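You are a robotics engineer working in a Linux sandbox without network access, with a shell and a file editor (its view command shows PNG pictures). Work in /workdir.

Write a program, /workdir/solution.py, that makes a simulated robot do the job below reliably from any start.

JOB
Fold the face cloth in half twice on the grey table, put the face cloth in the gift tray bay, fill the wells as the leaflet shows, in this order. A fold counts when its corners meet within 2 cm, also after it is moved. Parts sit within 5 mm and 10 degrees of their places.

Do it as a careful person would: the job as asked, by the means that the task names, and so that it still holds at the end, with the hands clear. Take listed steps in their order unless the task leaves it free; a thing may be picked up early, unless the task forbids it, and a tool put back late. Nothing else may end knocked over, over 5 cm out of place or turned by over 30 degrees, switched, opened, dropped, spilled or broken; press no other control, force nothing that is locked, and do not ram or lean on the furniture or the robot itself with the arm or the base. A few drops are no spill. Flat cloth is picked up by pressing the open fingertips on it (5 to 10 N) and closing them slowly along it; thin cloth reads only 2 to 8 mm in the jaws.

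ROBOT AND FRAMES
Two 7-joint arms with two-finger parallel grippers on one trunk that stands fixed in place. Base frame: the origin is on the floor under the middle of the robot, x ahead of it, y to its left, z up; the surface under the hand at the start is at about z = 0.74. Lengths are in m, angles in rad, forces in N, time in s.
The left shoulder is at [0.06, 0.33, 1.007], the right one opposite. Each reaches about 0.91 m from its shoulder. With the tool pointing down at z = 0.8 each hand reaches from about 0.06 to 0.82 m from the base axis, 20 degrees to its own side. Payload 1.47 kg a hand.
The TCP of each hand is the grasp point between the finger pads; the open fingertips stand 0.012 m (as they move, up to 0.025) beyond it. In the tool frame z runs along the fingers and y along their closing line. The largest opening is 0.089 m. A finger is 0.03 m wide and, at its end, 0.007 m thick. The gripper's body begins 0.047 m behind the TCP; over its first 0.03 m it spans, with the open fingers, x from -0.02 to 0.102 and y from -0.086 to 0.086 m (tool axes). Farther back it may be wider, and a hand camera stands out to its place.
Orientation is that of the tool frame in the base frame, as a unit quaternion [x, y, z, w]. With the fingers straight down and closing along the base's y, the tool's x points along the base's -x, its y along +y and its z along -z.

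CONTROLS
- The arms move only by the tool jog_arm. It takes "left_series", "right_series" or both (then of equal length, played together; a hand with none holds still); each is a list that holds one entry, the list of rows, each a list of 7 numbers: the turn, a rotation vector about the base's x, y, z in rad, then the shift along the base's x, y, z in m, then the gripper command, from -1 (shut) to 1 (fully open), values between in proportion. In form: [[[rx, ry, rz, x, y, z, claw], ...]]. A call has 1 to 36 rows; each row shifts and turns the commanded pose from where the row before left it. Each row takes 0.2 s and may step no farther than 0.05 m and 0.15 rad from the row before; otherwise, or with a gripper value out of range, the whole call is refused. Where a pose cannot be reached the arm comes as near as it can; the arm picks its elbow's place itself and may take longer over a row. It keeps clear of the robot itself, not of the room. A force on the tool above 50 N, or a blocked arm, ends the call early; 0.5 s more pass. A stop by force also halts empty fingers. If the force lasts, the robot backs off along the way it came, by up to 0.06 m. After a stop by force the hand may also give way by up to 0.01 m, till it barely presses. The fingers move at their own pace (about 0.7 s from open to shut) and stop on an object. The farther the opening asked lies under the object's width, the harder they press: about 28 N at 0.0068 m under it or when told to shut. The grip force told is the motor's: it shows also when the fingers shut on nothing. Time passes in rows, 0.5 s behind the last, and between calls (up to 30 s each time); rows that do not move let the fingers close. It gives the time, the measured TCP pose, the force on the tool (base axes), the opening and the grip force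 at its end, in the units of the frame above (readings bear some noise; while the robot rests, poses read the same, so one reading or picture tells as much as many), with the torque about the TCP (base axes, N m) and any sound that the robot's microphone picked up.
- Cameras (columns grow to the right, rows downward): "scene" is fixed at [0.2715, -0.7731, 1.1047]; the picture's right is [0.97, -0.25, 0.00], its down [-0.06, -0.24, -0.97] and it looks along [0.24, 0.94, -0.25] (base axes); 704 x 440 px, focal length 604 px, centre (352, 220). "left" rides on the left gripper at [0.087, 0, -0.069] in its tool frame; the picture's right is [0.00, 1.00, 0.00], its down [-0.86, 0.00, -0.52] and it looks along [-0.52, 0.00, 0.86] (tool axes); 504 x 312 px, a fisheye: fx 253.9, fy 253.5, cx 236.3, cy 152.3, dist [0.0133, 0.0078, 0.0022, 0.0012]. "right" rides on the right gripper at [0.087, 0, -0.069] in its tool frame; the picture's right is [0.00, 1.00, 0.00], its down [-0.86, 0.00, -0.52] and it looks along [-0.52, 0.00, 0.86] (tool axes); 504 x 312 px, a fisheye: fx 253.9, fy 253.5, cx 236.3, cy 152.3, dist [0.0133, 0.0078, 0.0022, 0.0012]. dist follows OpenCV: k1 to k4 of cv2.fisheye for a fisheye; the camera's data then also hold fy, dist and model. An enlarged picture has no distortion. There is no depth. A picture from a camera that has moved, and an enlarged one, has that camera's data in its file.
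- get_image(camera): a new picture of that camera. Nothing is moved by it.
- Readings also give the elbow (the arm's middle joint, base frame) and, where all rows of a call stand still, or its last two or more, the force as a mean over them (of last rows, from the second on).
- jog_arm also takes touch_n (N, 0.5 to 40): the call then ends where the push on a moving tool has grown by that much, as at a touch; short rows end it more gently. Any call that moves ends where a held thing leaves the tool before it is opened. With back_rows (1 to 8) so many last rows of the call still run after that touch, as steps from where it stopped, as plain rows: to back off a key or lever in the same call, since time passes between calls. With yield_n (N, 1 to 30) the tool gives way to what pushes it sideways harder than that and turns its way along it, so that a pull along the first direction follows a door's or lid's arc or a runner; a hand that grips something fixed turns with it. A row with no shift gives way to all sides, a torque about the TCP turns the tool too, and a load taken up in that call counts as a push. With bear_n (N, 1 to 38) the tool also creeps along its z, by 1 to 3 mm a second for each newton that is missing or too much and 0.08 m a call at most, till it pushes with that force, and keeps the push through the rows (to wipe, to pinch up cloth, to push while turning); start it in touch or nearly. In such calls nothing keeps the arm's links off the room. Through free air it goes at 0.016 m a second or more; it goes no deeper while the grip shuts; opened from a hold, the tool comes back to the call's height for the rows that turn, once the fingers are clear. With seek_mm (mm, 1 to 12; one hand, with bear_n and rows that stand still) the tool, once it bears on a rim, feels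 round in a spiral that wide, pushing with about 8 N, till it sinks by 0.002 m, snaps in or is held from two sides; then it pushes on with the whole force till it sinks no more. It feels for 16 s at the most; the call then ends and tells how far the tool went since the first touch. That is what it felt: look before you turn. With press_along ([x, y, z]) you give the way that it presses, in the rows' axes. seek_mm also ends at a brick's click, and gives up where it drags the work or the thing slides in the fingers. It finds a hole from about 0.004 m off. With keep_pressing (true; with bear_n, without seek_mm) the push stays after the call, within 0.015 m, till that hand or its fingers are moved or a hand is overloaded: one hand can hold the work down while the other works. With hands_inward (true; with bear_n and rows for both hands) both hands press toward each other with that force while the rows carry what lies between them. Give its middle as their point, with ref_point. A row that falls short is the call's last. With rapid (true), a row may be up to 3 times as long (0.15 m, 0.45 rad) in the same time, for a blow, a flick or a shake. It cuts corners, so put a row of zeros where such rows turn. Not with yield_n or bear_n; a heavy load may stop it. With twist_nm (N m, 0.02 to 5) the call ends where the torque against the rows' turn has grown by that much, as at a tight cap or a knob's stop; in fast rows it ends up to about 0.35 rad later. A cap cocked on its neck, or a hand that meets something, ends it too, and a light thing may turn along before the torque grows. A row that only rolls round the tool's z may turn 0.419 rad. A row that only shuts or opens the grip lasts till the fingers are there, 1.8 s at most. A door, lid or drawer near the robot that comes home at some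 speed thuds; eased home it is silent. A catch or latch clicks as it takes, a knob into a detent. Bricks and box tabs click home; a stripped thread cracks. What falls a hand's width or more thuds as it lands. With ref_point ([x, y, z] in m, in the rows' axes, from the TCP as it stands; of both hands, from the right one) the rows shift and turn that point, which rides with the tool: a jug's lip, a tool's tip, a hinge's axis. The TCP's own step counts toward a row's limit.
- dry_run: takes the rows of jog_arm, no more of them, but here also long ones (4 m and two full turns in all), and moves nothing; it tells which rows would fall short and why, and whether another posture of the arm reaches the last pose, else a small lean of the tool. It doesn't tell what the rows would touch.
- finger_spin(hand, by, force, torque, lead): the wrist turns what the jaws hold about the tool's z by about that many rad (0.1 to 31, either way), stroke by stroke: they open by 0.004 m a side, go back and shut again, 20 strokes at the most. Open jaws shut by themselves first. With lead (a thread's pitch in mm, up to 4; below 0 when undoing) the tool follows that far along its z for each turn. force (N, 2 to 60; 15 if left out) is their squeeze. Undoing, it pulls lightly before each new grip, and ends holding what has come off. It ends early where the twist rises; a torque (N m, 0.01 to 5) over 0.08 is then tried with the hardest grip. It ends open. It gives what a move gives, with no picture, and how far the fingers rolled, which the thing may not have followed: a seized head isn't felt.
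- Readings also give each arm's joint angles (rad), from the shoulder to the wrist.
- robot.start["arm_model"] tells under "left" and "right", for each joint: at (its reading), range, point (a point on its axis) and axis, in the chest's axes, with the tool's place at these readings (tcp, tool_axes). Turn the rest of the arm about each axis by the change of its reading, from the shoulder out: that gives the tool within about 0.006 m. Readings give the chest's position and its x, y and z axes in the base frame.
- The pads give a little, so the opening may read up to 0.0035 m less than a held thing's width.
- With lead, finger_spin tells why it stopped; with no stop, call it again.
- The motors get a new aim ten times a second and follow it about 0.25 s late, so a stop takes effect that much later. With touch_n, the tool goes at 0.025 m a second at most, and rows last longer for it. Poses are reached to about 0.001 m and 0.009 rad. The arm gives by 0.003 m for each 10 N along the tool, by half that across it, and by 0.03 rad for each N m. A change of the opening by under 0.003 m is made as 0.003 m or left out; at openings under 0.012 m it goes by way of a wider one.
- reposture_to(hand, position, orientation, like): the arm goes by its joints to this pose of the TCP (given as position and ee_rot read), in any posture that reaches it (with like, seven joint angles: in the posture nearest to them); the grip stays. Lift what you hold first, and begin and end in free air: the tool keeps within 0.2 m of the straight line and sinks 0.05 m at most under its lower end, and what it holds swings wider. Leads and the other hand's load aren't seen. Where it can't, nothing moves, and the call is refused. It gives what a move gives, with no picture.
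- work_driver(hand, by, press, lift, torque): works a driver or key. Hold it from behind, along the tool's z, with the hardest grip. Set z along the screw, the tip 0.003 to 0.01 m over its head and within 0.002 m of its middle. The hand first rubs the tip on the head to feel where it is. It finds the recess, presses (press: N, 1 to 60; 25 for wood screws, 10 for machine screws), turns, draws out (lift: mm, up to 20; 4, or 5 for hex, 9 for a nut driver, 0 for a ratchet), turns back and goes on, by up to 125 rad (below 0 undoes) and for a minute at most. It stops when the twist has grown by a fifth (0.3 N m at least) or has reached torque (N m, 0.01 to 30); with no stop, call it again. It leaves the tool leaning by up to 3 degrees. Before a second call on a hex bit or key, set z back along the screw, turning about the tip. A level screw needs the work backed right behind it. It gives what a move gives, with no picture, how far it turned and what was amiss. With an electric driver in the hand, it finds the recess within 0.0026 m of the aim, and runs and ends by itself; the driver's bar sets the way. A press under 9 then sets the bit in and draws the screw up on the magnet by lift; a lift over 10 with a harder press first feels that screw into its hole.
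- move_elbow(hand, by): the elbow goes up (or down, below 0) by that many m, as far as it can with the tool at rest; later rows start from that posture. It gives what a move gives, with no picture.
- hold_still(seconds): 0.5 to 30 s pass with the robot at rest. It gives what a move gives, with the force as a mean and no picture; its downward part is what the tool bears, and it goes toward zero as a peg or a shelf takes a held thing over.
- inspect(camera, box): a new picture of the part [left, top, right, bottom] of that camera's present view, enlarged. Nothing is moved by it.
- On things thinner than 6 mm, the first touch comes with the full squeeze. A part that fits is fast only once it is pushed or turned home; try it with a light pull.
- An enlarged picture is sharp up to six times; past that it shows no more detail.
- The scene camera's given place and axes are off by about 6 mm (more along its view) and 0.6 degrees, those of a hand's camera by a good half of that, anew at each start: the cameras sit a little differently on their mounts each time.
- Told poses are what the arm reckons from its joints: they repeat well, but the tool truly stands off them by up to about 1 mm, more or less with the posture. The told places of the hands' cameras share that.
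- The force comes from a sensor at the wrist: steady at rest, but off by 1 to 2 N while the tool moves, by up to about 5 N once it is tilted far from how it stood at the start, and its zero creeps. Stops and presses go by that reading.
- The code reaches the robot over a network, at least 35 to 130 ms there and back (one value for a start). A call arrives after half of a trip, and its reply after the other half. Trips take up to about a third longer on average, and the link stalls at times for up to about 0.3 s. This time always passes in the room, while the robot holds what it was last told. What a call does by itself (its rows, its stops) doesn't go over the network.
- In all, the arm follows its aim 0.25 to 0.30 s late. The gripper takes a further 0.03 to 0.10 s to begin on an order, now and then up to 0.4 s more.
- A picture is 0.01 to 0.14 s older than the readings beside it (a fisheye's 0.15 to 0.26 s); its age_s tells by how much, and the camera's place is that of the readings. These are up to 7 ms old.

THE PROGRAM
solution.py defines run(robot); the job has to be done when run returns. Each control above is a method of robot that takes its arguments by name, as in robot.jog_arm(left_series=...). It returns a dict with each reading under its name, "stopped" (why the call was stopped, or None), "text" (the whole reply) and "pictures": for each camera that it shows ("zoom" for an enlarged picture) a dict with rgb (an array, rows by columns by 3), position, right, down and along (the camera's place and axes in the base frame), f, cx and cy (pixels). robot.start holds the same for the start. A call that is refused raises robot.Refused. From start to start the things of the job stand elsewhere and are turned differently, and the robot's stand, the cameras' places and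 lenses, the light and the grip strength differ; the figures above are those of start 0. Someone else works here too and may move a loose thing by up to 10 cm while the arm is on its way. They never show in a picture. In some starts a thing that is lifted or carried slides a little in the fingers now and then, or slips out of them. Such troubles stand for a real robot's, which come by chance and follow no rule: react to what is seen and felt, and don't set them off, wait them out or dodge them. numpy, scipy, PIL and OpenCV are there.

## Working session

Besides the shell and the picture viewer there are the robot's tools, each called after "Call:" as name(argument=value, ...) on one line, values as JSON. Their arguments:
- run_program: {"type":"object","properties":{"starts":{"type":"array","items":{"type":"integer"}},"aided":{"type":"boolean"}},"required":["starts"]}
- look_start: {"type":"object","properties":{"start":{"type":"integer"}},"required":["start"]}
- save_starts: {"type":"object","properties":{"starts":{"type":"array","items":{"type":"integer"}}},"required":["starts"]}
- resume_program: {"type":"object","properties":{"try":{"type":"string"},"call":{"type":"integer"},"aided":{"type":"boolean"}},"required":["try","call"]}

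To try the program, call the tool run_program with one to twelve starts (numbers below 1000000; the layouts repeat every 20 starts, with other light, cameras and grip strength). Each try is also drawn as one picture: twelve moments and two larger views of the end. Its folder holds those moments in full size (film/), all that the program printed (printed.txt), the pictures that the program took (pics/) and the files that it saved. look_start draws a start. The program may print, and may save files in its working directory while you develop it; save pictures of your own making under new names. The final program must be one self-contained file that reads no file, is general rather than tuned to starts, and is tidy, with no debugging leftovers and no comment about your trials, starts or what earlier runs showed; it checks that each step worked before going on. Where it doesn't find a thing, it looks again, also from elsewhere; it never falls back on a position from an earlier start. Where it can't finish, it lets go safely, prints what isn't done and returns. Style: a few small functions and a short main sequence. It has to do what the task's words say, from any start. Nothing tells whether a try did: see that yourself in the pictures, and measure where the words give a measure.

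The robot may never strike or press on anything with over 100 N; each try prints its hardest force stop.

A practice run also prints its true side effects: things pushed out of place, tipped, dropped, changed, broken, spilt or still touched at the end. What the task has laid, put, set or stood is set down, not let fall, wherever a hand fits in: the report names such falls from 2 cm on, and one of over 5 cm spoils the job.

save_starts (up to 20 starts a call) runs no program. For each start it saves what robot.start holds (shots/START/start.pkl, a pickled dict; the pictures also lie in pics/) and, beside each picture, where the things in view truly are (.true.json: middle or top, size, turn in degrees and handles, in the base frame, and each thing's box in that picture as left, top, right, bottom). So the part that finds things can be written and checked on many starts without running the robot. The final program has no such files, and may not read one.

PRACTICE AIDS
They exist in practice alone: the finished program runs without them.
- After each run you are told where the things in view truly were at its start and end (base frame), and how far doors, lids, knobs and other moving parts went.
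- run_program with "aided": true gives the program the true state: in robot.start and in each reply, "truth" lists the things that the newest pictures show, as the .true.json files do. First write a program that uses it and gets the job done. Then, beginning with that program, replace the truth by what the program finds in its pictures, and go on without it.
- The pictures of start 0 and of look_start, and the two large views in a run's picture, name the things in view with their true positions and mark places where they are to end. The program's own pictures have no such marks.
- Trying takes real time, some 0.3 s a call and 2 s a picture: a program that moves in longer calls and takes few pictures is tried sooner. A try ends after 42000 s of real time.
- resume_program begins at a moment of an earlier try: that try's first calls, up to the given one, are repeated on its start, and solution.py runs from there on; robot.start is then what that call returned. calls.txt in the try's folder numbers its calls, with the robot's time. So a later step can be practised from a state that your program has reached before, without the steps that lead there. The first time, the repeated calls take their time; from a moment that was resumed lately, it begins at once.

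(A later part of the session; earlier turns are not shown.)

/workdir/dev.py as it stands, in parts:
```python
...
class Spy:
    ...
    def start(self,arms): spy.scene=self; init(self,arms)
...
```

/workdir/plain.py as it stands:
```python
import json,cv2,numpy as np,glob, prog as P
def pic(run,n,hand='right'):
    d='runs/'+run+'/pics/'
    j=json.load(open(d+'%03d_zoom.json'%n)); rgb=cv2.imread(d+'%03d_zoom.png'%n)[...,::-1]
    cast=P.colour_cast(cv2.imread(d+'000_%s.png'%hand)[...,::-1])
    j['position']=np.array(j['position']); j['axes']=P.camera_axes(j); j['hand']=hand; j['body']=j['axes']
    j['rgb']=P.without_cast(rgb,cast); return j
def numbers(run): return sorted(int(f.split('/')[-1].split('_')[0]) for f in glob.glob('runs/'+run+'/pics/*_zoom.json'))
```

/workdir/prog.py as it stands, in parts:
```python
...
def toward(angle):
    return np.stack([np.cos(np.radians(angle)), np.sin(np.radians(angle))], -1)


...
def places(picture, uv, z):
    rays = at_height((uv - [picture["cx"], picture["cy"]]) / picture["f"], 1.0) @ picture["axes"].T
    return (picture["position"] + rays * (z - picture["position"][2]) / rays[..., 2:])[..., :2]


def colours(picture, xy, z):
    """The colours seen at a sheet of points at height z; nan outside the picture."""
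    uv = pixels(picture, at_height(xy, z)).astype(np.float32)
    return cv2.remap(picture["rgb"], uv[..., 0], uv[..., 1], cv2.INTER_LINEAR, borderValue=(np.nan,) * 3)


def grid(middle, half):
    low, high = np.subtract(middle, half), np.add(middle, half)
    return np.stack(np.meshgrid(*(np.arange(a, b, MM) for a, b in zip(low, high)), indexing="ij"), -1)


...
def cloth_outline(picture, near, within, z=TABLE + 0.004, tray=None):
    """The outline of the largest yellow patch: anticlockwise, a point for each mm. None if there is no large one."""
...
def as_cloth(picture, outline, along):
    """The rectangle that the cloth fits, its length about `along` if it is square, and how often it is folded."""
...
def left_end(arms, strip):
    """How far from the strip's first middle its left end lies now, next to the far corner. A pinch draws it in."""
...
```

View /workdir/v/b.png

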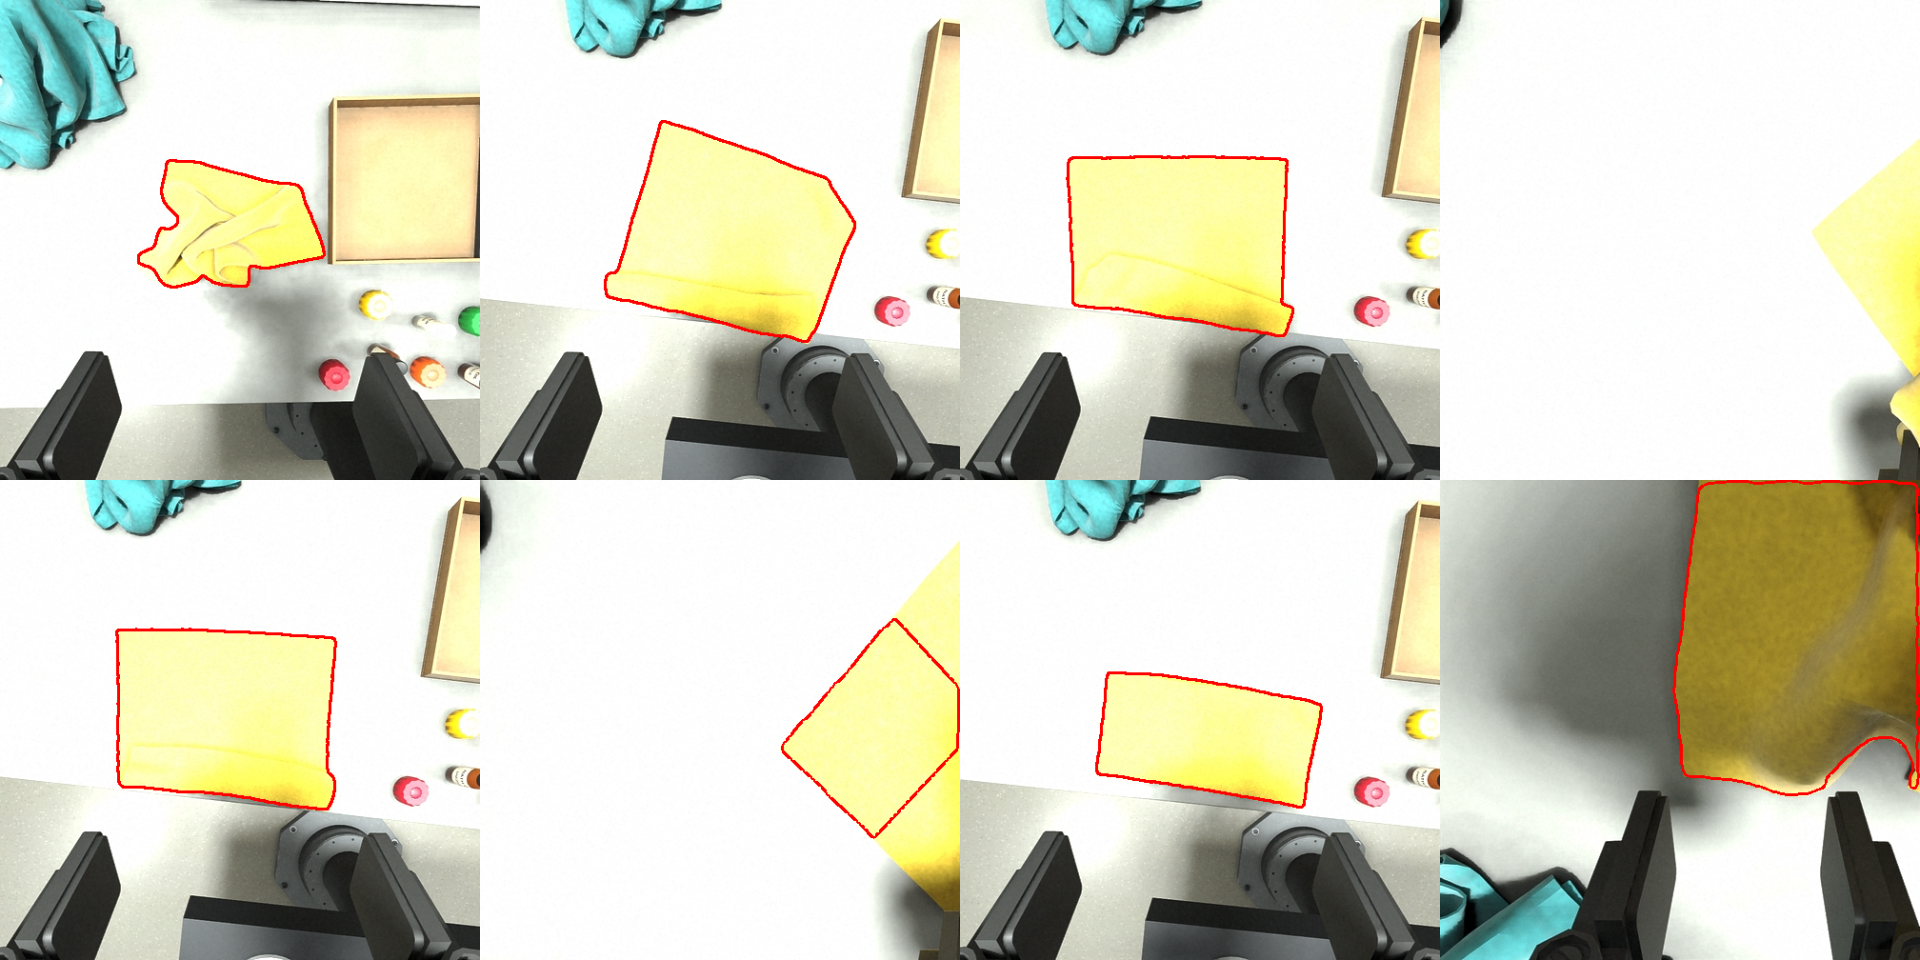

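```bash
cd /workdir; cat > t77.py <<'E'
from plain import *
import sys
np.set_printoptions(suppress=True,precision=1,linewidth=200)
D={252:3,253:9,274:-6,255:-3,256:-2,257:6,260:-6,261:4,264:-4,259:5,270:-14}
S={252:(110,124,133,149),253:(110,124,134,149),255:(97,111,120,136),256:(98,112,122,138),257:(109,124,133,148),259:(121,135,144,159),260:(120,134,143,158),261:(97,112,121,137),264:(113,127,137,152),270:(122,136,146,161),274:(343,356,364,378)}
rows=[]
def top(p,c,half,z,k=2):
    xy=P.grid(c,half); xy=cv2.resize(xy,None,fx=k,fy=k); im=np.nan_to_num(P.colours(p,xy,z))[::-1,::-1,::-1]
    return np.clip(im*1.0,0,255).astype(np.uint8).copy()
for s in sorted(D,key=D.get):
    run='048_start%d'%s; N=numbers(run); a,b,c,d=S[s]; e=[n for n in N if a<n<b][0]
    cl=[]
    for n in (a,b,c,d):
        p=pic(run,n,'left'); m=P.places(p,np.array(p['rgb'].shape[1::-1])/2,P.TABLE); cl.append((p,P.as_cloth(p,P.cloth_outline(p,m,.2,.75,None if n!=d else np.r_[m-[0,.149],0]),90)))
    strip=cl[0][1]; pe=pic(run,e,'left')
    class A: 
        def picture(self,*a): return pe
    le=P.left_end(A(),strip); ax=P.toward(strip.along)
    sq=cl[1][1]
    print(s,'D',D[s],'strip l %.0f w %.0f ang %.1f'%(strip.length*1e3,strip.width*1e3,strip.along),'left_end %.1f (drawn in %.1f)'%(le*1e3,(strip.length/2-le)*1e3),'square l %.1f w %.1f ang %.1f'%(sq.length*1e3,sq.width*1e3,sq.along),'open end %.1f spine %.1f'%(((sq.middle-strip.middle)@ax+sq.length/2)*1e3,((sq.middle-strip.middle)@ax-sq.length/2)*1e3),'brink l %.1f w %.1f bay l %.1f w %.1f'%(cl[2][1].length*1e3,cl[2][1].width*1e3,cl[3][1].length*1e3,cl[3][1].width*1e3))
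    if s in map(int,sys.argv[1:]):
        t=[top(cl[0][0],strip.middle,(.09,.16),.75),top(pe,strip.middle+.09*ax,(.09,.07),.751)]+[top(p,q.middle,(.09,.09),.755) for p,q in cl[1:]]
        t=np.hstack([x[:360] for x in t])[:,:1990]; cv2.putText(t,'%d D=%d'%(s,D[s]),(3,18),0,0.6,(0,0,255),2); rows.append(t)
cv2.imwrite('v/b.png',np.vstack(rows))
E
python t77.py 270 260 257 253
```

```text
270 D -14 strip l 286 w 139 ang 94.2 left_end 126.7 (drawn in 16.1) square l 148.6 w 142.0 ang 92.6 open end 137.0 spine -11.6 brink l 140.7 w 147.7 bay l 149.1 w 145.5
274 D -6 strip l 282 w 140 ang 92.4 left_end 127.1 (drawn in 13.9) square l 146.6 w 145.3 ang 92.9 open end 137.6 spine -9.0 brink l 143.2 w 147.2 bay l 152.0 w 146.8
260 D -6 strip l 283 w 138 ang 95.0 left_end 125.3 (drawn in 16.4) square l 147.8 w 140.2 ang 93.1 open end 138.6 spine -9.1 brink l 139.5 w 147.0 bay l 148.9 w 143.3
264 D -4 strip l 282 w 137 ang 94.8 left_end 124.9 (drawn in 16.3) square l 146.7 w 138.7 ang 93.4 open end 136.9 spine -9.8 brink l 138.2 w 146.0 bay l 148.4 w 143.2
255 D -3 strip l 281 w 138 ang 92.7 left_end 124.9 (drawn in 15.4) square l 147.7 w 141.4 ang 91.7 open end 140.4 spine -7.3 brink l 139.1 w 147.2 bay l 150.3 w 142.9
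256 D -2 strip l 284 w 139 ang 96.6 left_end 125.2 (drawn in 16.8) square l 148.9 w 141.1 ang 95.1 open end 138.4 spine -10.5 brink l 141.1 w 149.0 bay l 150.8 w 144.0
252 D 3 strip l 280 w 136 ang 94.1 left_end 125.3 (drawn in 14.8) square l 145.9 w 140.4 ang 92.6 open end 136.8 spine -9.1 brink l 139.0 w 146.0 bay l 150.7 w 142.5
261 D 4 strip l 282 w 137 ang 94.2 left_end 124.2 (drawn in 16.8) square l 148.4 w 142.0 ang 93.2 open end 140.5 spine -7.9 brink l 139.4 w 148.2 bay l 153.4 w 143.2
259 D 5 strip l 281 w 136 ang 94.4 left_end 123.2 (drawn in 17.3) square l 145.7 w 139.4 ang 92.8 open end 138.1 spine -7.7 brink l 138.7 w 145.1 bay l 149.9 w 140.8
257 D 6 strip l 281 w 137 ang 94.3 left_end 123.1 (drawn in 17.5) square l 146.4 w 139.2 ang 92.8 open end 137.9 spine -8.4 brink l 138.6 w 146.0 bay l 151.6 w 141.7
253 D 9 strip l 285 w 139 ang 93.9 left_end 126.2 (drawn in 16.3) square l 149.3 w 141.9 ang 92.4 open end 141.8 spine -7.5 brink l 141.2 w 149.1 bay l 154.4 w 143.7
```

View /workdir/v/b.png

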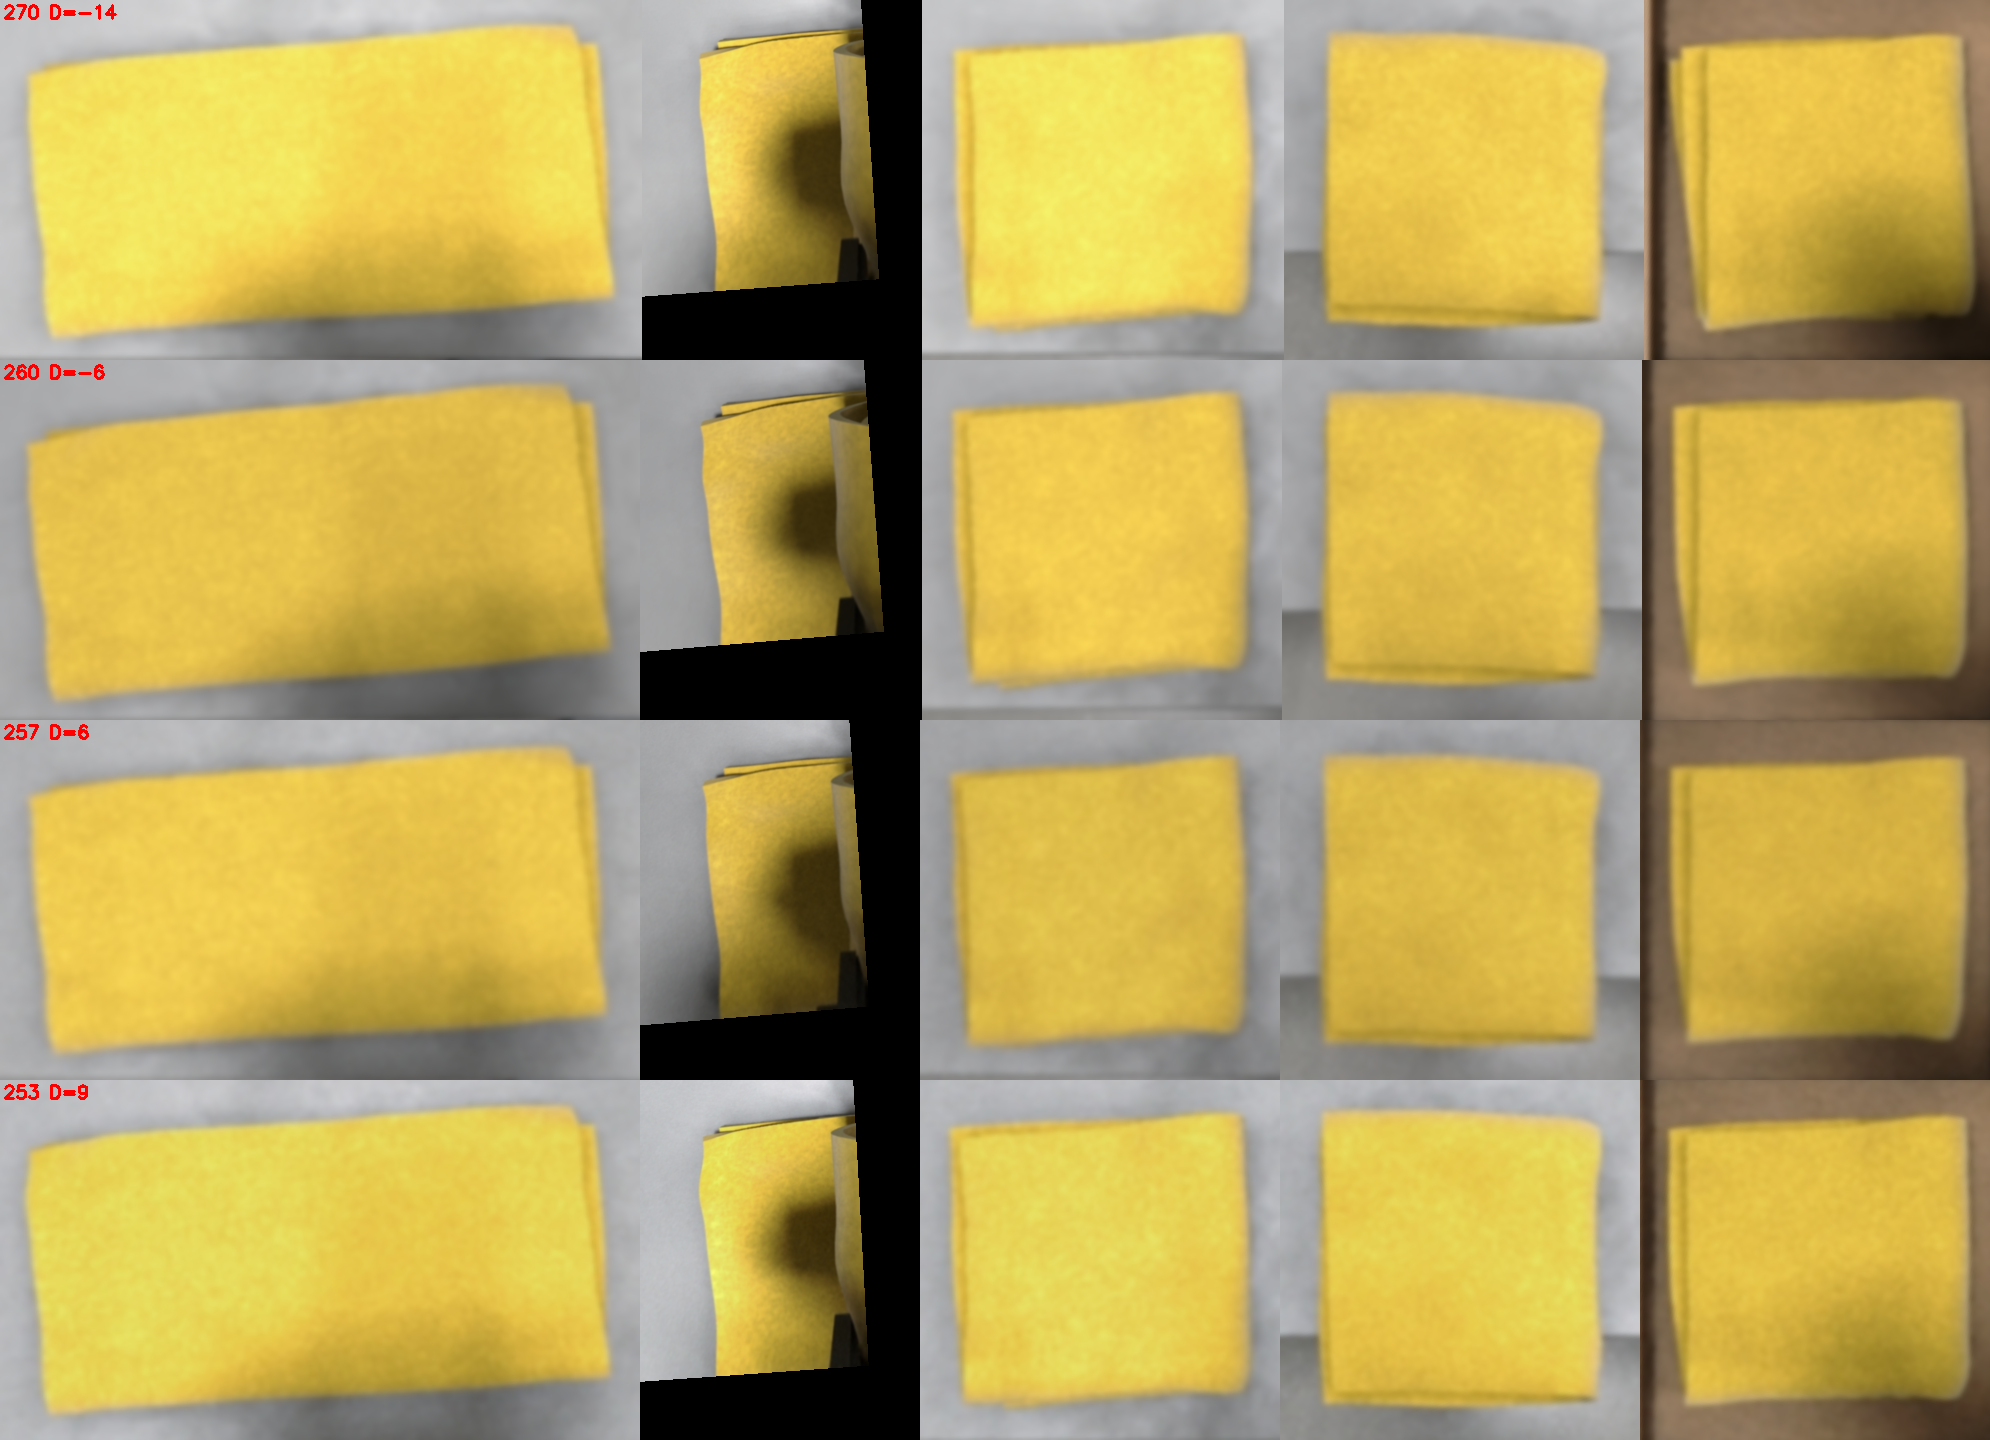

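```bash
cd /workdir; grep -l "judge(2" *.py; ls runs/047_start10 runs/041_start* runs/038_start229 2>/dev/null | head -20; find runs -name "log.txt" | wc -l; find runs -type f | sed 's#/[^/]*$##' | cut -d/ -f2 | cut -d_ -f1 | sort | uniq -c | tr '\n' ' '; cat runs/048_start270/printed.txt; sed -n 122,162p runs/048_start270/calls.txt | tr '\n' ';'; echo; sed -n 110,150p runs/048_start253/calls.txt | tr '\n' ';'
```

```text
j048.py
runs/038_start229:

runs/041_start204:

runs/041_start212:

runs/041_start216:

runs/041_start222:

runs/041_start223:

runs/041_start224:

runs/041_start225:

runs/041_start226:

runs/041_start229:

153
      5 002       4 003      35 004     176 005      78 006     108 007     126 008      10 009      10 010      10 011      10 012     187 013     636 014     500 015     397 016     432 017     443 018     398 019      18 020     358 021     373 022    5267 023    1349 024       2 036    2524 048 122 192.3 s inspect;123 194.2 s jog_arm;124 196.3 s jog_arm;125 199.7 s jog_arm;126 201.8 s jog_arm;127 209.4 s jog_arm;128 212.2 s jog_arm;129 214.7 s jog_arm;130 216.7 s jog_arm;131 217.8 s hold_still;132 217.9 s inspect;133 220.0 s jog_arm;134 222.1 s jog_arm;135 223.2 s hold_still;136 223.3 s inspect;137 225.9 s jog_arm;138 227.0 s hold_still;139 227.1 s inspect;140 229.2 s jog_arm;141 230.4 s jog_arm;142 232.0 s jog_arm;143 233.6 s jog_arm;144 238.3 s jog_arm;145 239.6 s jog_arm;146 241.8 s jog_arm;147 243.6 s jog_arm;148 244.9 s jog_arm;149 246.1 s jog_arm;150 247.8 s jog_arm;151 249.1 s jog_arm;152 250.3 s jog_arm;153 251.4 s hold_still;154 251.6 s inspect;155 253.5 s jog_arm;156 254.7 s hold_still;157 254.8 s inspect;158 256.9 s jog_arm;159 258.1 s jog_arm;160 259.7 s jog_arm;161 260.7 s jog_arm;162 265.8 s jog_arm;
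110 177.5 s jog_arm;111 178.6 s hold_still;112 178.7 s inspect;113 181.8 s jog_arm;114 183.9 s jog_arm;115 187.3 s jog_arm;116 190.0 s jog_arm;117 197.1 s jog_arm;118 199.9 s jog_arm;119 202.4 s jog_arm;120 204.3 s jog_arm;121 205.4 s hold_still;122 205.5 s inspect;123 207.8 s jog_arm;124 210.8 s jog_arm;125 211.9 s hold_still;126 212.1 s inspect;127 214.7 s jog_arm;128 215.8 s hold_still;129 215.9 s inspect;130 217.4 s jog_arm;131 219.5 s jog_arm;132 221.3 s jog_arm;133 222.4 s jog_arm;134 226.9 s jog_arm;135 228.2 s jog_arm;136 230.2 s jog_arm;137 232.1 s jog_arm;138 233.4 s jog_arm;139 234.6 s jog_arm;140 236.3 s jog_arm;141 237.4 s jog_arm;142 238.7 s jog_arm;143 239.8 s hold_still;144 239.9 s inspect;145 242.3 s jog_arm;146 243.5 s hold_still;147 243.6 s inspect;148 244.9 s jog_arm;149 246.2 s jog_arm;150 247.8 s jog_arm;
```

```bash
cd /workdir; cat > t78.py <<'E'
import re
D={252:3,253:9,274:-6,255:-3,256:-2,257:6,260:-6,261:4,264:-4,259:5,270:-14}
for s in sorted(D,key=D.get):
    L=[l.split() for l in open('runs/048_start%d/calls.txt'%s)]; t=[0]+[float(l[1]) for l in L]; d=[round(b-a,1) for a,b in zip(t,t[1:])]; k=''.join({'jog_arm':'j','hold_still':'h','inspect':'i'}.get(l[3],'r') for l in L)
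    ms=[m for m in re.finditer('hij{6,14}hijjhi',k) if d[m.end()-4]<3.5 and m.start()>90]
    for m in ms[-1:]:
        a=m.start()+2; print(s,'D%+3d'%D[s],a+1,' '.join('%s%.1f'%(k[i],d[i]) for i in range(a,a+46) if k[i]!='i').replace('j',''))
E
python t78.py
```

```text
270 D-14 123 1.9 2.1 3.4 2.1 7.6 2.8 2.5 2.0 h1.1 2.1 2.1 h1.1 2.6 h1.1 2.1 1.2 1.6 1.6 4.7 1.3 2.2 1.8 1.3 1.2 1.7 1.3 1.2 h1.1 1.9 h1.2 2.1 1.2 1.6 1.0 5.1 1.3 2.3 1.6 1.2 1.3 1.7
274 D -6 325 2.6 1.9 3.4 1.9 7.4 2.7 2.5 2.6 h1.0 2.5 2.2 h1.0 1.8 h1.1 1.2 1.2 1.5 1.5 4.2 1.1 2.2 1.6 1.1 1.2 1.6 0.9 1.2 h1.0 2.1 h1.0 1.2 1.2 1.5 1.5 4.6 1.1 2.2 1.5 1.2 1.1 1.7
260 D -6 123 2.9 2.0 3.4 2.0 6.8 2.7 2.4 1.8 h1.0 2.0 2.8 h1.0 1.9 h1.0 2.1 1.2 1.6 1.5 4.6 1.2 2.3 2.4 1.1 2.0 1.7 1.0 1.2 h1.0 1.7 h1.0 1.2 1.2 1.5 1.5 4.2 1.2 2.3 1.7 1.2 1.1 1.7
264 D -4 116 2.1 2.1 3.5 2.1 7.5 2.9 2.4 1.9 h1.2 3.3 2.1 h1.2 2.0 h1.1 1.5 2.1 1.7 1.6 3.9 1.3 2.4 1.7 1.3 1.3 1.7 1.1 1.3 h1.1 1.9 h1.1 2.2 1.3 1.7 1.1 4.5 1.4 2.3 1.7 1.3 1.7 r2.6
255 D -3 103 3.0 2.1 3.4 2.0 7.0 2.8 2.4 1.8 h1.1 2.3 2.1 h1.1 1.9 h1.1 1.4 1.2 1.5 1.6 5.1 1.2 2.5 1.8 1.2 1.2 1.7 1.1 1.2 h1.1 2.0 h1.1 1.2 1.2 1.6 1.0 4.3 1.2 2.2 2.1 1.2 1.2 1.6
256 D -2 103 2.4 2.0 4.2 2.5 6.8 3.6 2.4 1.8 h1.1 2.3 2.3 h1.1 1.9 h1.0 1.3 1.3 2.3 1.0 4.1 1.2 2.2 1.8 1.2 1.2 1.6 1.0 1.1 h1.1 1.7 h1.1 1.2 1.2 1.5 1.5 3.8 1.2 2.2 1.6 1.2 1.2 1.7
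252 D +3 113 2.6 1.9 4.2 2.0 7.5 2.8 2.4 2.5 h1.1 2.5 2.1 h1.0 2.5 h1.0 2.0 1.1 1.6 1.5 1.7 2.4 h1.0 1.8 h1.0 2.9 h1.0 1.3 h1.0 2.0 h1.1 2.8 h1.1 2.0 h1.1 3.4 h1.1
259 D +5 123 2.3 2.0 3.4 2.0 6.8 2.8 2.4 1.8 h1.1 2.1 2.9 h1.0 1.7 h1.1 1.4 1.2 1.6 1.6 5.4 1.2 2.3 2.5 1.2 1.2 1.7 1.1 1.2 h1.1 2.6 h1.0 2.5 1.2 1.5 1.6 4.5 1.2 2.2 1.6 1.2 1.2 1.7
257 D +6 113 2.3 2.1 3.4 2.0 7.0 2.8 2.4 1.8 h1.0 2.1 2.0 h1.1 1.9 h1.1 1.3 1.2 1.5 1.5 4.2 1.2 2.3 1.5 1.2 1.2 1.7 1.0 1.2 h1.0 1.8 h1.0 1.4 1.2 1.5 1.5 4.2 1.2 1.9 1.6 1.2 1.3 1.6
253 D +9 113 3.1 2.1 3.4 2.7 7.1 2.8 2.5 1.9 h1.1 2.3 3.0 h1.1 2.6 h1.1 1.5 2.1 1.8 1.1 4.5 1.3 2.0 1.9 1.3 1.2 1.7 1.1 1.3 h1.1 2.4 h1.2 1.3 1.3 1.6 1.1 5.7 1.3 2.4 1.8 1.3 1.3 1.7
```

```bash
cd /workdir; python - <<'E'
from plain import *
for s in (270,):
    L=[l.split() for l in open('runs/048_start%d/calls.txt'%s)]; t=[0]+[float(l[1]) for l in L]
    print(' '.join(('[%s]'%l[0] if l[3]=='inspect' else 'h' if l[3]=='hold_still' else '%.1f'%(b-a)) for l,a,b in list(zip(L,t,t[1:]))[:175]))
    print(numbers('048_start%d'%s)[:40])
E
```

```text
3.4 3.2 h [4] 2.3 h [7] 2.9 h [10] 2.1 h [13] 2.2 h [16] 2.0 h [19] 2.1 h [22] 2.0 2.1 h [26] 2.1 h [29] 1.8 h [32] 2.2 h [35] 2.9 4.9 h [39] 2.5 3.3 h [43] 2.1 1.0 1.6 1.1 4.1 1.6 1.5 2.4 h [53] 1.3 1.0 1.6 1.1 5.1 1.6 1.5 2.8 2.4 h [64] 2.4 1.4 1.9 2.8 1.8 3.0 2.0 h [73] 3.4 1.3 h [77] 1.3 1.5 1.9 h [82] 1.2 1.5 6.0 3.3 2.6 4.9 1.6 h [91] h [93] 2.0 1.7 3.0 1.7 h [99] 2.5 2.3 1.3 2.2 2.2 h [106] 1.0 3.1 1.6 h [111] 2.1 1.3 2.0 3.5 1.1 1.7 h [119] 1.7 h [122] 1.9 2.1 3.4 2.1 7.6 2.8 2.5 2.0 h [132] 2.1 2.1 h [136] 2.6 h [139] 2.1 1.2 1.6 1.6 4.7 1.3 2.2 1.8 1.3 1.2 1.7 1.3 1.2 h [154] 1.9 h [157] 2.1 1.2 1.6 1.0 5.1 1.3 2.3 1.6 1.2 1.3 1.7 1.0 1.3 h [172] 1.8 h [175]
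[5, 8, 12, 15, 19, 22, 26, 31, 34, 38, 41, 47, 52, 65, 79, 91, 96, 102, 113, 115, 122, 131, 136, 146, 149, 161, 165, 169, 186, 189, 205, 209, 217, 221, 224, 227, 230, 234, 237, 240]
```

```bash
cd /workdir; sed -i "s/ms=.*/ms=[m for m in re.finditer('hij{5}hijjjhi',k)]/; s/range(a,a+46)/range(a,a+33)/" t78.py; python t78.py
```

```text
270 D-14 100 2.5 2.3 1.3 2.2 2.2 h1.1 1.0 3.1 1.6 h1.1 2.1 1.3 2.0 3.5 1.1 1.7 h1.1 1.7 h1.1 1.9 2.1 3.4 2.1 7.6 2.8 2.5 2.0 h1.1
274 D -6 302 1.6 1.4 1.2 2.3 2.2 h1.0 1.7 3.2 1.5 h1.1 2.0 1.2 1.9 3.4 1.7 1.5 h1.1 2.4 h1.0 2.6 1.9 3.4 1.9 7.4 2.7 2.5 2.6 h1.0
260 D -6 100 1.7 1.4 1.1 2.2 2.2 h1.0 1.0 3.4 1.6 h1.1 2.1 1.1 2.0 3.3 1.0 1.7 h1.0 2.9 h1.0 2.9 2.0 3.4 2.0 6.8 2.7 2.4 1.8 h1.0
264 D -4 93 1.8 1.5 1.4 2.3 2.3 h1.1 1.1 3.6 1.7 h1.1 2.2 1.4 2.1 3.5 1.1 1.7 h1.2 2.6 h1.1 2.1 2.1 3.5 2.1 7.5 2.9 2.4 1.9 h1.2
255 D -3 80 1.7 1.4 1.3 2.0 2.2 h1.2 1.0 3.1 1.6 h1.0 2.1 1.3 2.0 3.4 1.0 1.6 h1.1 2.8 h1.1 3.0 2.1 3.4 2.0 7.0 2.8 2.4 1.8 h1.1
256 D -2 80 1.7 1.4 1.3 2.7 2.2 h1.1 1.0 3.0 1.6 h1.1 2.1 1.2 2.0 3.4 1.0 1.6 h1.1 2.8 h1.1 2.4 2.0 4.2 2.5 6.8 3.6 2.4 1.8 h1.1
252 D +3 90 1.8 1.5 1.3 2.0 3.0 h1.0 1.0 3.2 1.6 h1.0 2.2 1.1 2.0 3.4 0.9 1.6 h1.0 2.4 h1.1 2.6 1.9 4.2 2.0 7.5 2.8 2.4 2.5 h1.1
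261 D +4 80 2.5 1.4 1.3 2.7 2.9 h1.1 1.2 3.0 1.7 h1.1 2.0 1.2 2.0 3.4 1.7 1.6 h1.1 3.0 h1.1 2.4 2.0 3.4 2.0 7.4 2.6 2.4 1.8 h1.1
259 D +5 100 1.7 1.5 1.2 2.2 2.2 h1.1 1.2 3.0 2.0 h1.0 2.1 1.2 1.9 3.4 1.0 1.6 h1.1 2.9 h1.1 2.3 2.0 3.4 2.0 6.8 2.8 2.4 1.8 h1.1
257 D +6 90 1.8 1.3 1.3 2.7 2.2 h1.0 1.0 3.0 1.6 h1.0 2.0 1.2 2.0 3.4 1.0 1.6 h1.0 2.9 h1.0 2.3 2.1 3.4 2.0 7.0 2.8 2.4 1.8 h1.0
253 D +9 90 1.9 1.5 1.3 2.5 2.2 h1.2 1.1 3.2 1.8 h1.1 2.2 1.3 2.0 3.5 1.1 1.8 h1.1 3.0 h1.1 3.1 2.1 3.4 2.7 7.1 2.8 2.5 1.9 h1.1
```

```bash
cd /workdir; grep -h "touch_n" runs/024_start*/texts.txt | grep -i "stop" | head -3 | cut -c1-700; echo; grep -h "touch_n" runs/024_start*/texts.txt | grep -vi "stop" | head -2 | cut -c1-500; grep -n "stopped" runs/0*/solution.py lib.py 2>/dev/null | head -10 | cut -c1-220; grep -h "STOP\|stopped" runs/0*/log.txt | cut -c1-200 | sort | uniq | head -10
```

```text
38 jog_arm real 6.4 {'right_series': 1, 'touch_n': 3} time: 64.6 | left_position: [0.3599, 0.46, 1.0503] | left_ft_force: [0.1, 0.1, -0.3] | left_width: 0.0887 | left_gripper_force: 0.1 | right_position: [0.4786, -0.1166, 0.7923] | right_ft_force: [-0.3, -0.2, 0.5] | right_width: 0.0248 | right_gripper_force: 28.0 | stopped in row 1 (right hand): the force on the tool changed by as much as was asked; the commanded pose now lies on the row's line, as far along as the tool got
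50 jog_arm real 3.3 {'right_series': 1, 'touch_n': 3} time: 83.2 | left_position: [0.3599, 0.46, 1.0503] | left_ft_force: [-0.1, 0.1, 0.0] | left_width: 0.0887 | left_gripper_force: 0.1 | right_position: [0.5406, -0.0853, 0.7904] | right_ft_force: [0.1, 0.3, 0.5] | right_width: 0.0248 | right_gripper_force: 28.4 | stopped in row 1 (right hand): the force on the tool changed by as much as was asked; the commanded pose now lies on the row's line, as far along as the tool got
62 jog_arm real 5.2 {'right_series': 1, 'touch_n': 3} time: 105.6 | left_position: [0.3599, 0.46, 1.0503] | left_ft_force: [-0.2, 0.0, -0.3] | left_width: 0.0887 | left_gripper_force: 0.1 | right_position: [0.4769, 0.0335, 0.7901] | right_ft_force: [0.3, 0.1, 0.3] | right_width: 0.018 | right_gripper_force: 28.2 | stopped in row 1 (right hand): the force on the tool changed by as much as was asked; the commanded pose now lies on the row's line, as far along as the tool got

32 jog_arm real 4.4 {'right_series': 2, 'touch_n': 4} time: 51.0 | left_position: [0.3599, 0.46, 1.0503] | left_ft_force: [-0.1, -0.4, -0.2] | left_width: 0.0887 | left_gripper_force: 0.1 | right_position: [0.4506, -0.1413, 0.792] | right_ft_force: [0.0, -0.2, 0.4] | right_width: 0.0387 | right_gripper_force: 0.0
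44 jog_arm real 4.8 {'right_series': 2, 'touch_n': 4} time: 72.5 | left_position: [0.3599, 0.46, 1.0503] | left_ft_force: [-0.2, 0.0, -0.4] | left_width: 0.0887 | left_gripper_force: 0.0 | right_position: [0.5281, -0.0845, 0.7907] | right_ft_force: [0.0, 0.0, 0.0] | right_width: 0.0384 | right_gripper_force: 0.1
runs/007_start0/solution.py:29:    log('span',span,r['left_ft_force'],r['right_ft_force'],r['left_width'],r['right_width'],r['stopped'])
runs/007_start100/solution.py:29:    log('span',span,r['left_ft_force'],r['right_ft_force'],r['left_width'],r['right_width'],r['stopped'])
runs/007_start20/solution.py:29:    log('span',span,r['left_ft_force'],r['right_ft_force'],r['left_width'],r['right_width'],r['stopped'])
runs/007_start40/solution.py:29:    log('span',span,r['left_ft_force'],r['right_ft_force'],r['left_width'],r['right_width'],r['stopped'])
runs/007_start60/solution.py:29:    log('span',span,r['left_ft_force'],r['right_ft_force'],r['left_width'],r['right_width'],r['stopped'])
runs/007_start80/solution.py:29:    log('span',span,r['left_ft_force'],r['right_ft_force'],r['left_width'],r['right_width'],r['stopped'])
runs/008_start0/solution.py:30:    log('span',span,r['left_ft_force'],r['right_ft_force'],r['left_width'],r['right_width'],r['stopped'])
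runs/008_start1/solution.py:30:    log('span',span,r['left_ft_force'],r['right_ft_force'],r['left_width'],r['right_width'],r['stopped'])
runs/008_start20/solution.py:30:    log('span',span,r['left_ft_force'],r['right_ft_force'],r['left_width'],r['right_width'],r['stopped'])
runs/008_start27/solution.py:30:    log('span',span,r['left_ft_force'],r['right_ft_force'],r['left_width'],r['right_width'],r['stopped'])
   mv 102 t156.3 l w16.3 tip[ -54 -188   20] | at -39,-171: -7,0,6 -2,-8,16 6,0,10 3,8,8 SPREAD 16/18 open 0.18 top 56 STOP
   mv 102 t163.0 l w16.8 tip[ -51 -189   20] | at -31,-174: 4,5,6 -8,-11,17 -3,-3,15 8,10,14 SPREAD 26/26 open 0.17 top 57 STOP
   mv 102 t167.8 l w17.9 tip[ -51 -189   21] | at -39,-176: -4,-12,6 -3,3,14 5,12,7 1,-3,6 SPREAD 25/25 open 0.17 top 55 STOP
   mv 109 t178.5 l w13.5 tip[ -34 -173   27] | at -10,-168: 10,-29,6 16,-15,84 -11,16,23 -15,26,18 SPREAD 60/83 open 0.18 top 83 STOP
   mv 31 t41.2 r w24.8 tip[-292 -146   25] | -133,96,3 -205,33,3 -173,-118,3 -47,83,4 open 0.36 top 57 STOP
   mv 31 t44.0 r w17.8 tip[-281 -141   26] | -133,96,3 -205,33,3 -173,-118,3 -47,83,4 open 0.36 top 57 STOP
   mv 42 t54.1 r w18.1 tip[-292 -206   24] | -133,96,3 -205,33,3 -173,-118,3 -47,83,4 open 0.36 top 57 STOP
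   mv 50 t70.9 l w5.1 tip[-199  229  287] | -215,260,49 -209,-4,40 -204,-21,290 -200,232,297 open 0.13 top 302 STOP
   mv 58 t86.9 l w6.5 tip[-199  225  288] | -230,255,49 -212,-11,40 -206,-23,290 -200,228,288 open 0.14 top 302 STOP
   mv 58 t87.7 l w4.7 tip[-199  226  288] | -224,263,52 -206,-4,39 -204,-21,290 -197,230,284 open 0.14 top 302 STOP
```

```bash
cd /workdir; python t72.py; python - <<'E'
L=[l.split() for l in open('/workdir/runs/048_start259/calls.txt')]; t=[0]+[float(l[1]) for l in L]
print(' '.join(('[%s]'%l[0] if l[3]=='inspect' else 'h' if l[3]=='hold_still' else '%.1f'%(b-a)) for l,a,b in list(zip(L,t,t[1:]))[235:400]))
E
```

```text
[ 0.6255 -0.0625  1.    ]
(316, 319, 322) mid [ 0.6221 -0.136   0.7657] axis [-0.6528 -0.6481 -0.3922] score 0.50 tips [ 0.6351 -0.123   0.7581] [44.793  0.   ] room -0.010935622436525572 room35 -0.010935622436525572
(331, 334, 337) mid [ 0.6423 -0.1192  0.7617] axis [ 0.8159  0.5529 -0.1693] score 0.49 tips [ 0.6342 -0.1247  0.7479] [34.1266  0.    ] room -0.01367409470320988 room35 -0.008931998970906926
(375, 378, 381) mid [ 0.6302 -0.1332  0.7674] axis [-0.5346 -0.8374 -0.1138] score 0.53 tips [ 0.6302 -0.1332  0.7519] [57.4472  0.    ] room -0.0041308403543171 room35 -0.0041308403543171
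(404, 407, 410) mid [ 0.6563 -0.1347  0.767 ] axis [ 0.9258  0.3628 -0.1066] score 0.68 tips [ 0.647  -0.1383  0.7525] [21.3989  0.    ] room -0.0034738107972217547 room35 -0.0034738107972217547
(546, 549, 552) mid [ 0.6407 -0.1179  0.7626] axis [ 0.8018  0.5732 -0.1689] score 0.50 tips [ 0.6327 -0.1237  0.7487] [35.5589  0.    ] room -0.016097690305771448 room35 -0.011178167234433366
(604, 607, 610) mid [ 0.6431 -0.1143  0.7664] axis [ 0.9559  0.2936 -0.0102] score 0.46 tips [ 0.6431 -0.1143  0.7509] [17.0739  0.    ] room -0.013245192157177163 room35 -0.01155011198230466
2.2 1.6 1.2 1.2 1.8 1.1 1.4 h [244] 2.2 h [247] 1.3 1.0 1.5 1.0 4.5 1.6 1.6 h [256] 1.8 h [259] 2.1 h [262] 2.4 h [265] 1.9 h [268] 2.8 h [271] 2.2 h [274] 2.8 h [277] 2.6 h [280] 1.6 h [283] 1.5 1.0 2.2 1.8 2.0 1.4 h [291] 1.4 h [294] 1.5 h [297] 2.2 1.0 2.2 1.4 2.0 1.7 h [305] 1.5 h [308] 1.6 h [311] 1.7 1.0 2.2 1.4 2.1 1.2 h [319] 1.8 h [322] 1.8 h [325] 2.0 1.1 2.2 1.4 1.8 1.6 h [333] 1.8 h [336] 2.1 h [339] 1.7 1.0 2.3 1.4 2.2 1.2 h [347] 2.2 h [350] 2.3 h [353] 1.7 1.0 2.2 1.5 1.6 1.2 h [361] 1.7 h [364] 1.8 h [367] 2.4 1.0 3.1 1.4 1.8 1.3 h [375] 2.5 h [378] 2.3 h [381] 2.4 1.0 3.0 1.6 2.0 1.7 h [389] 2.2 h [392] 1.3 1.0 1.6 1.0 5.9 1.2 1.2 1.4
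```

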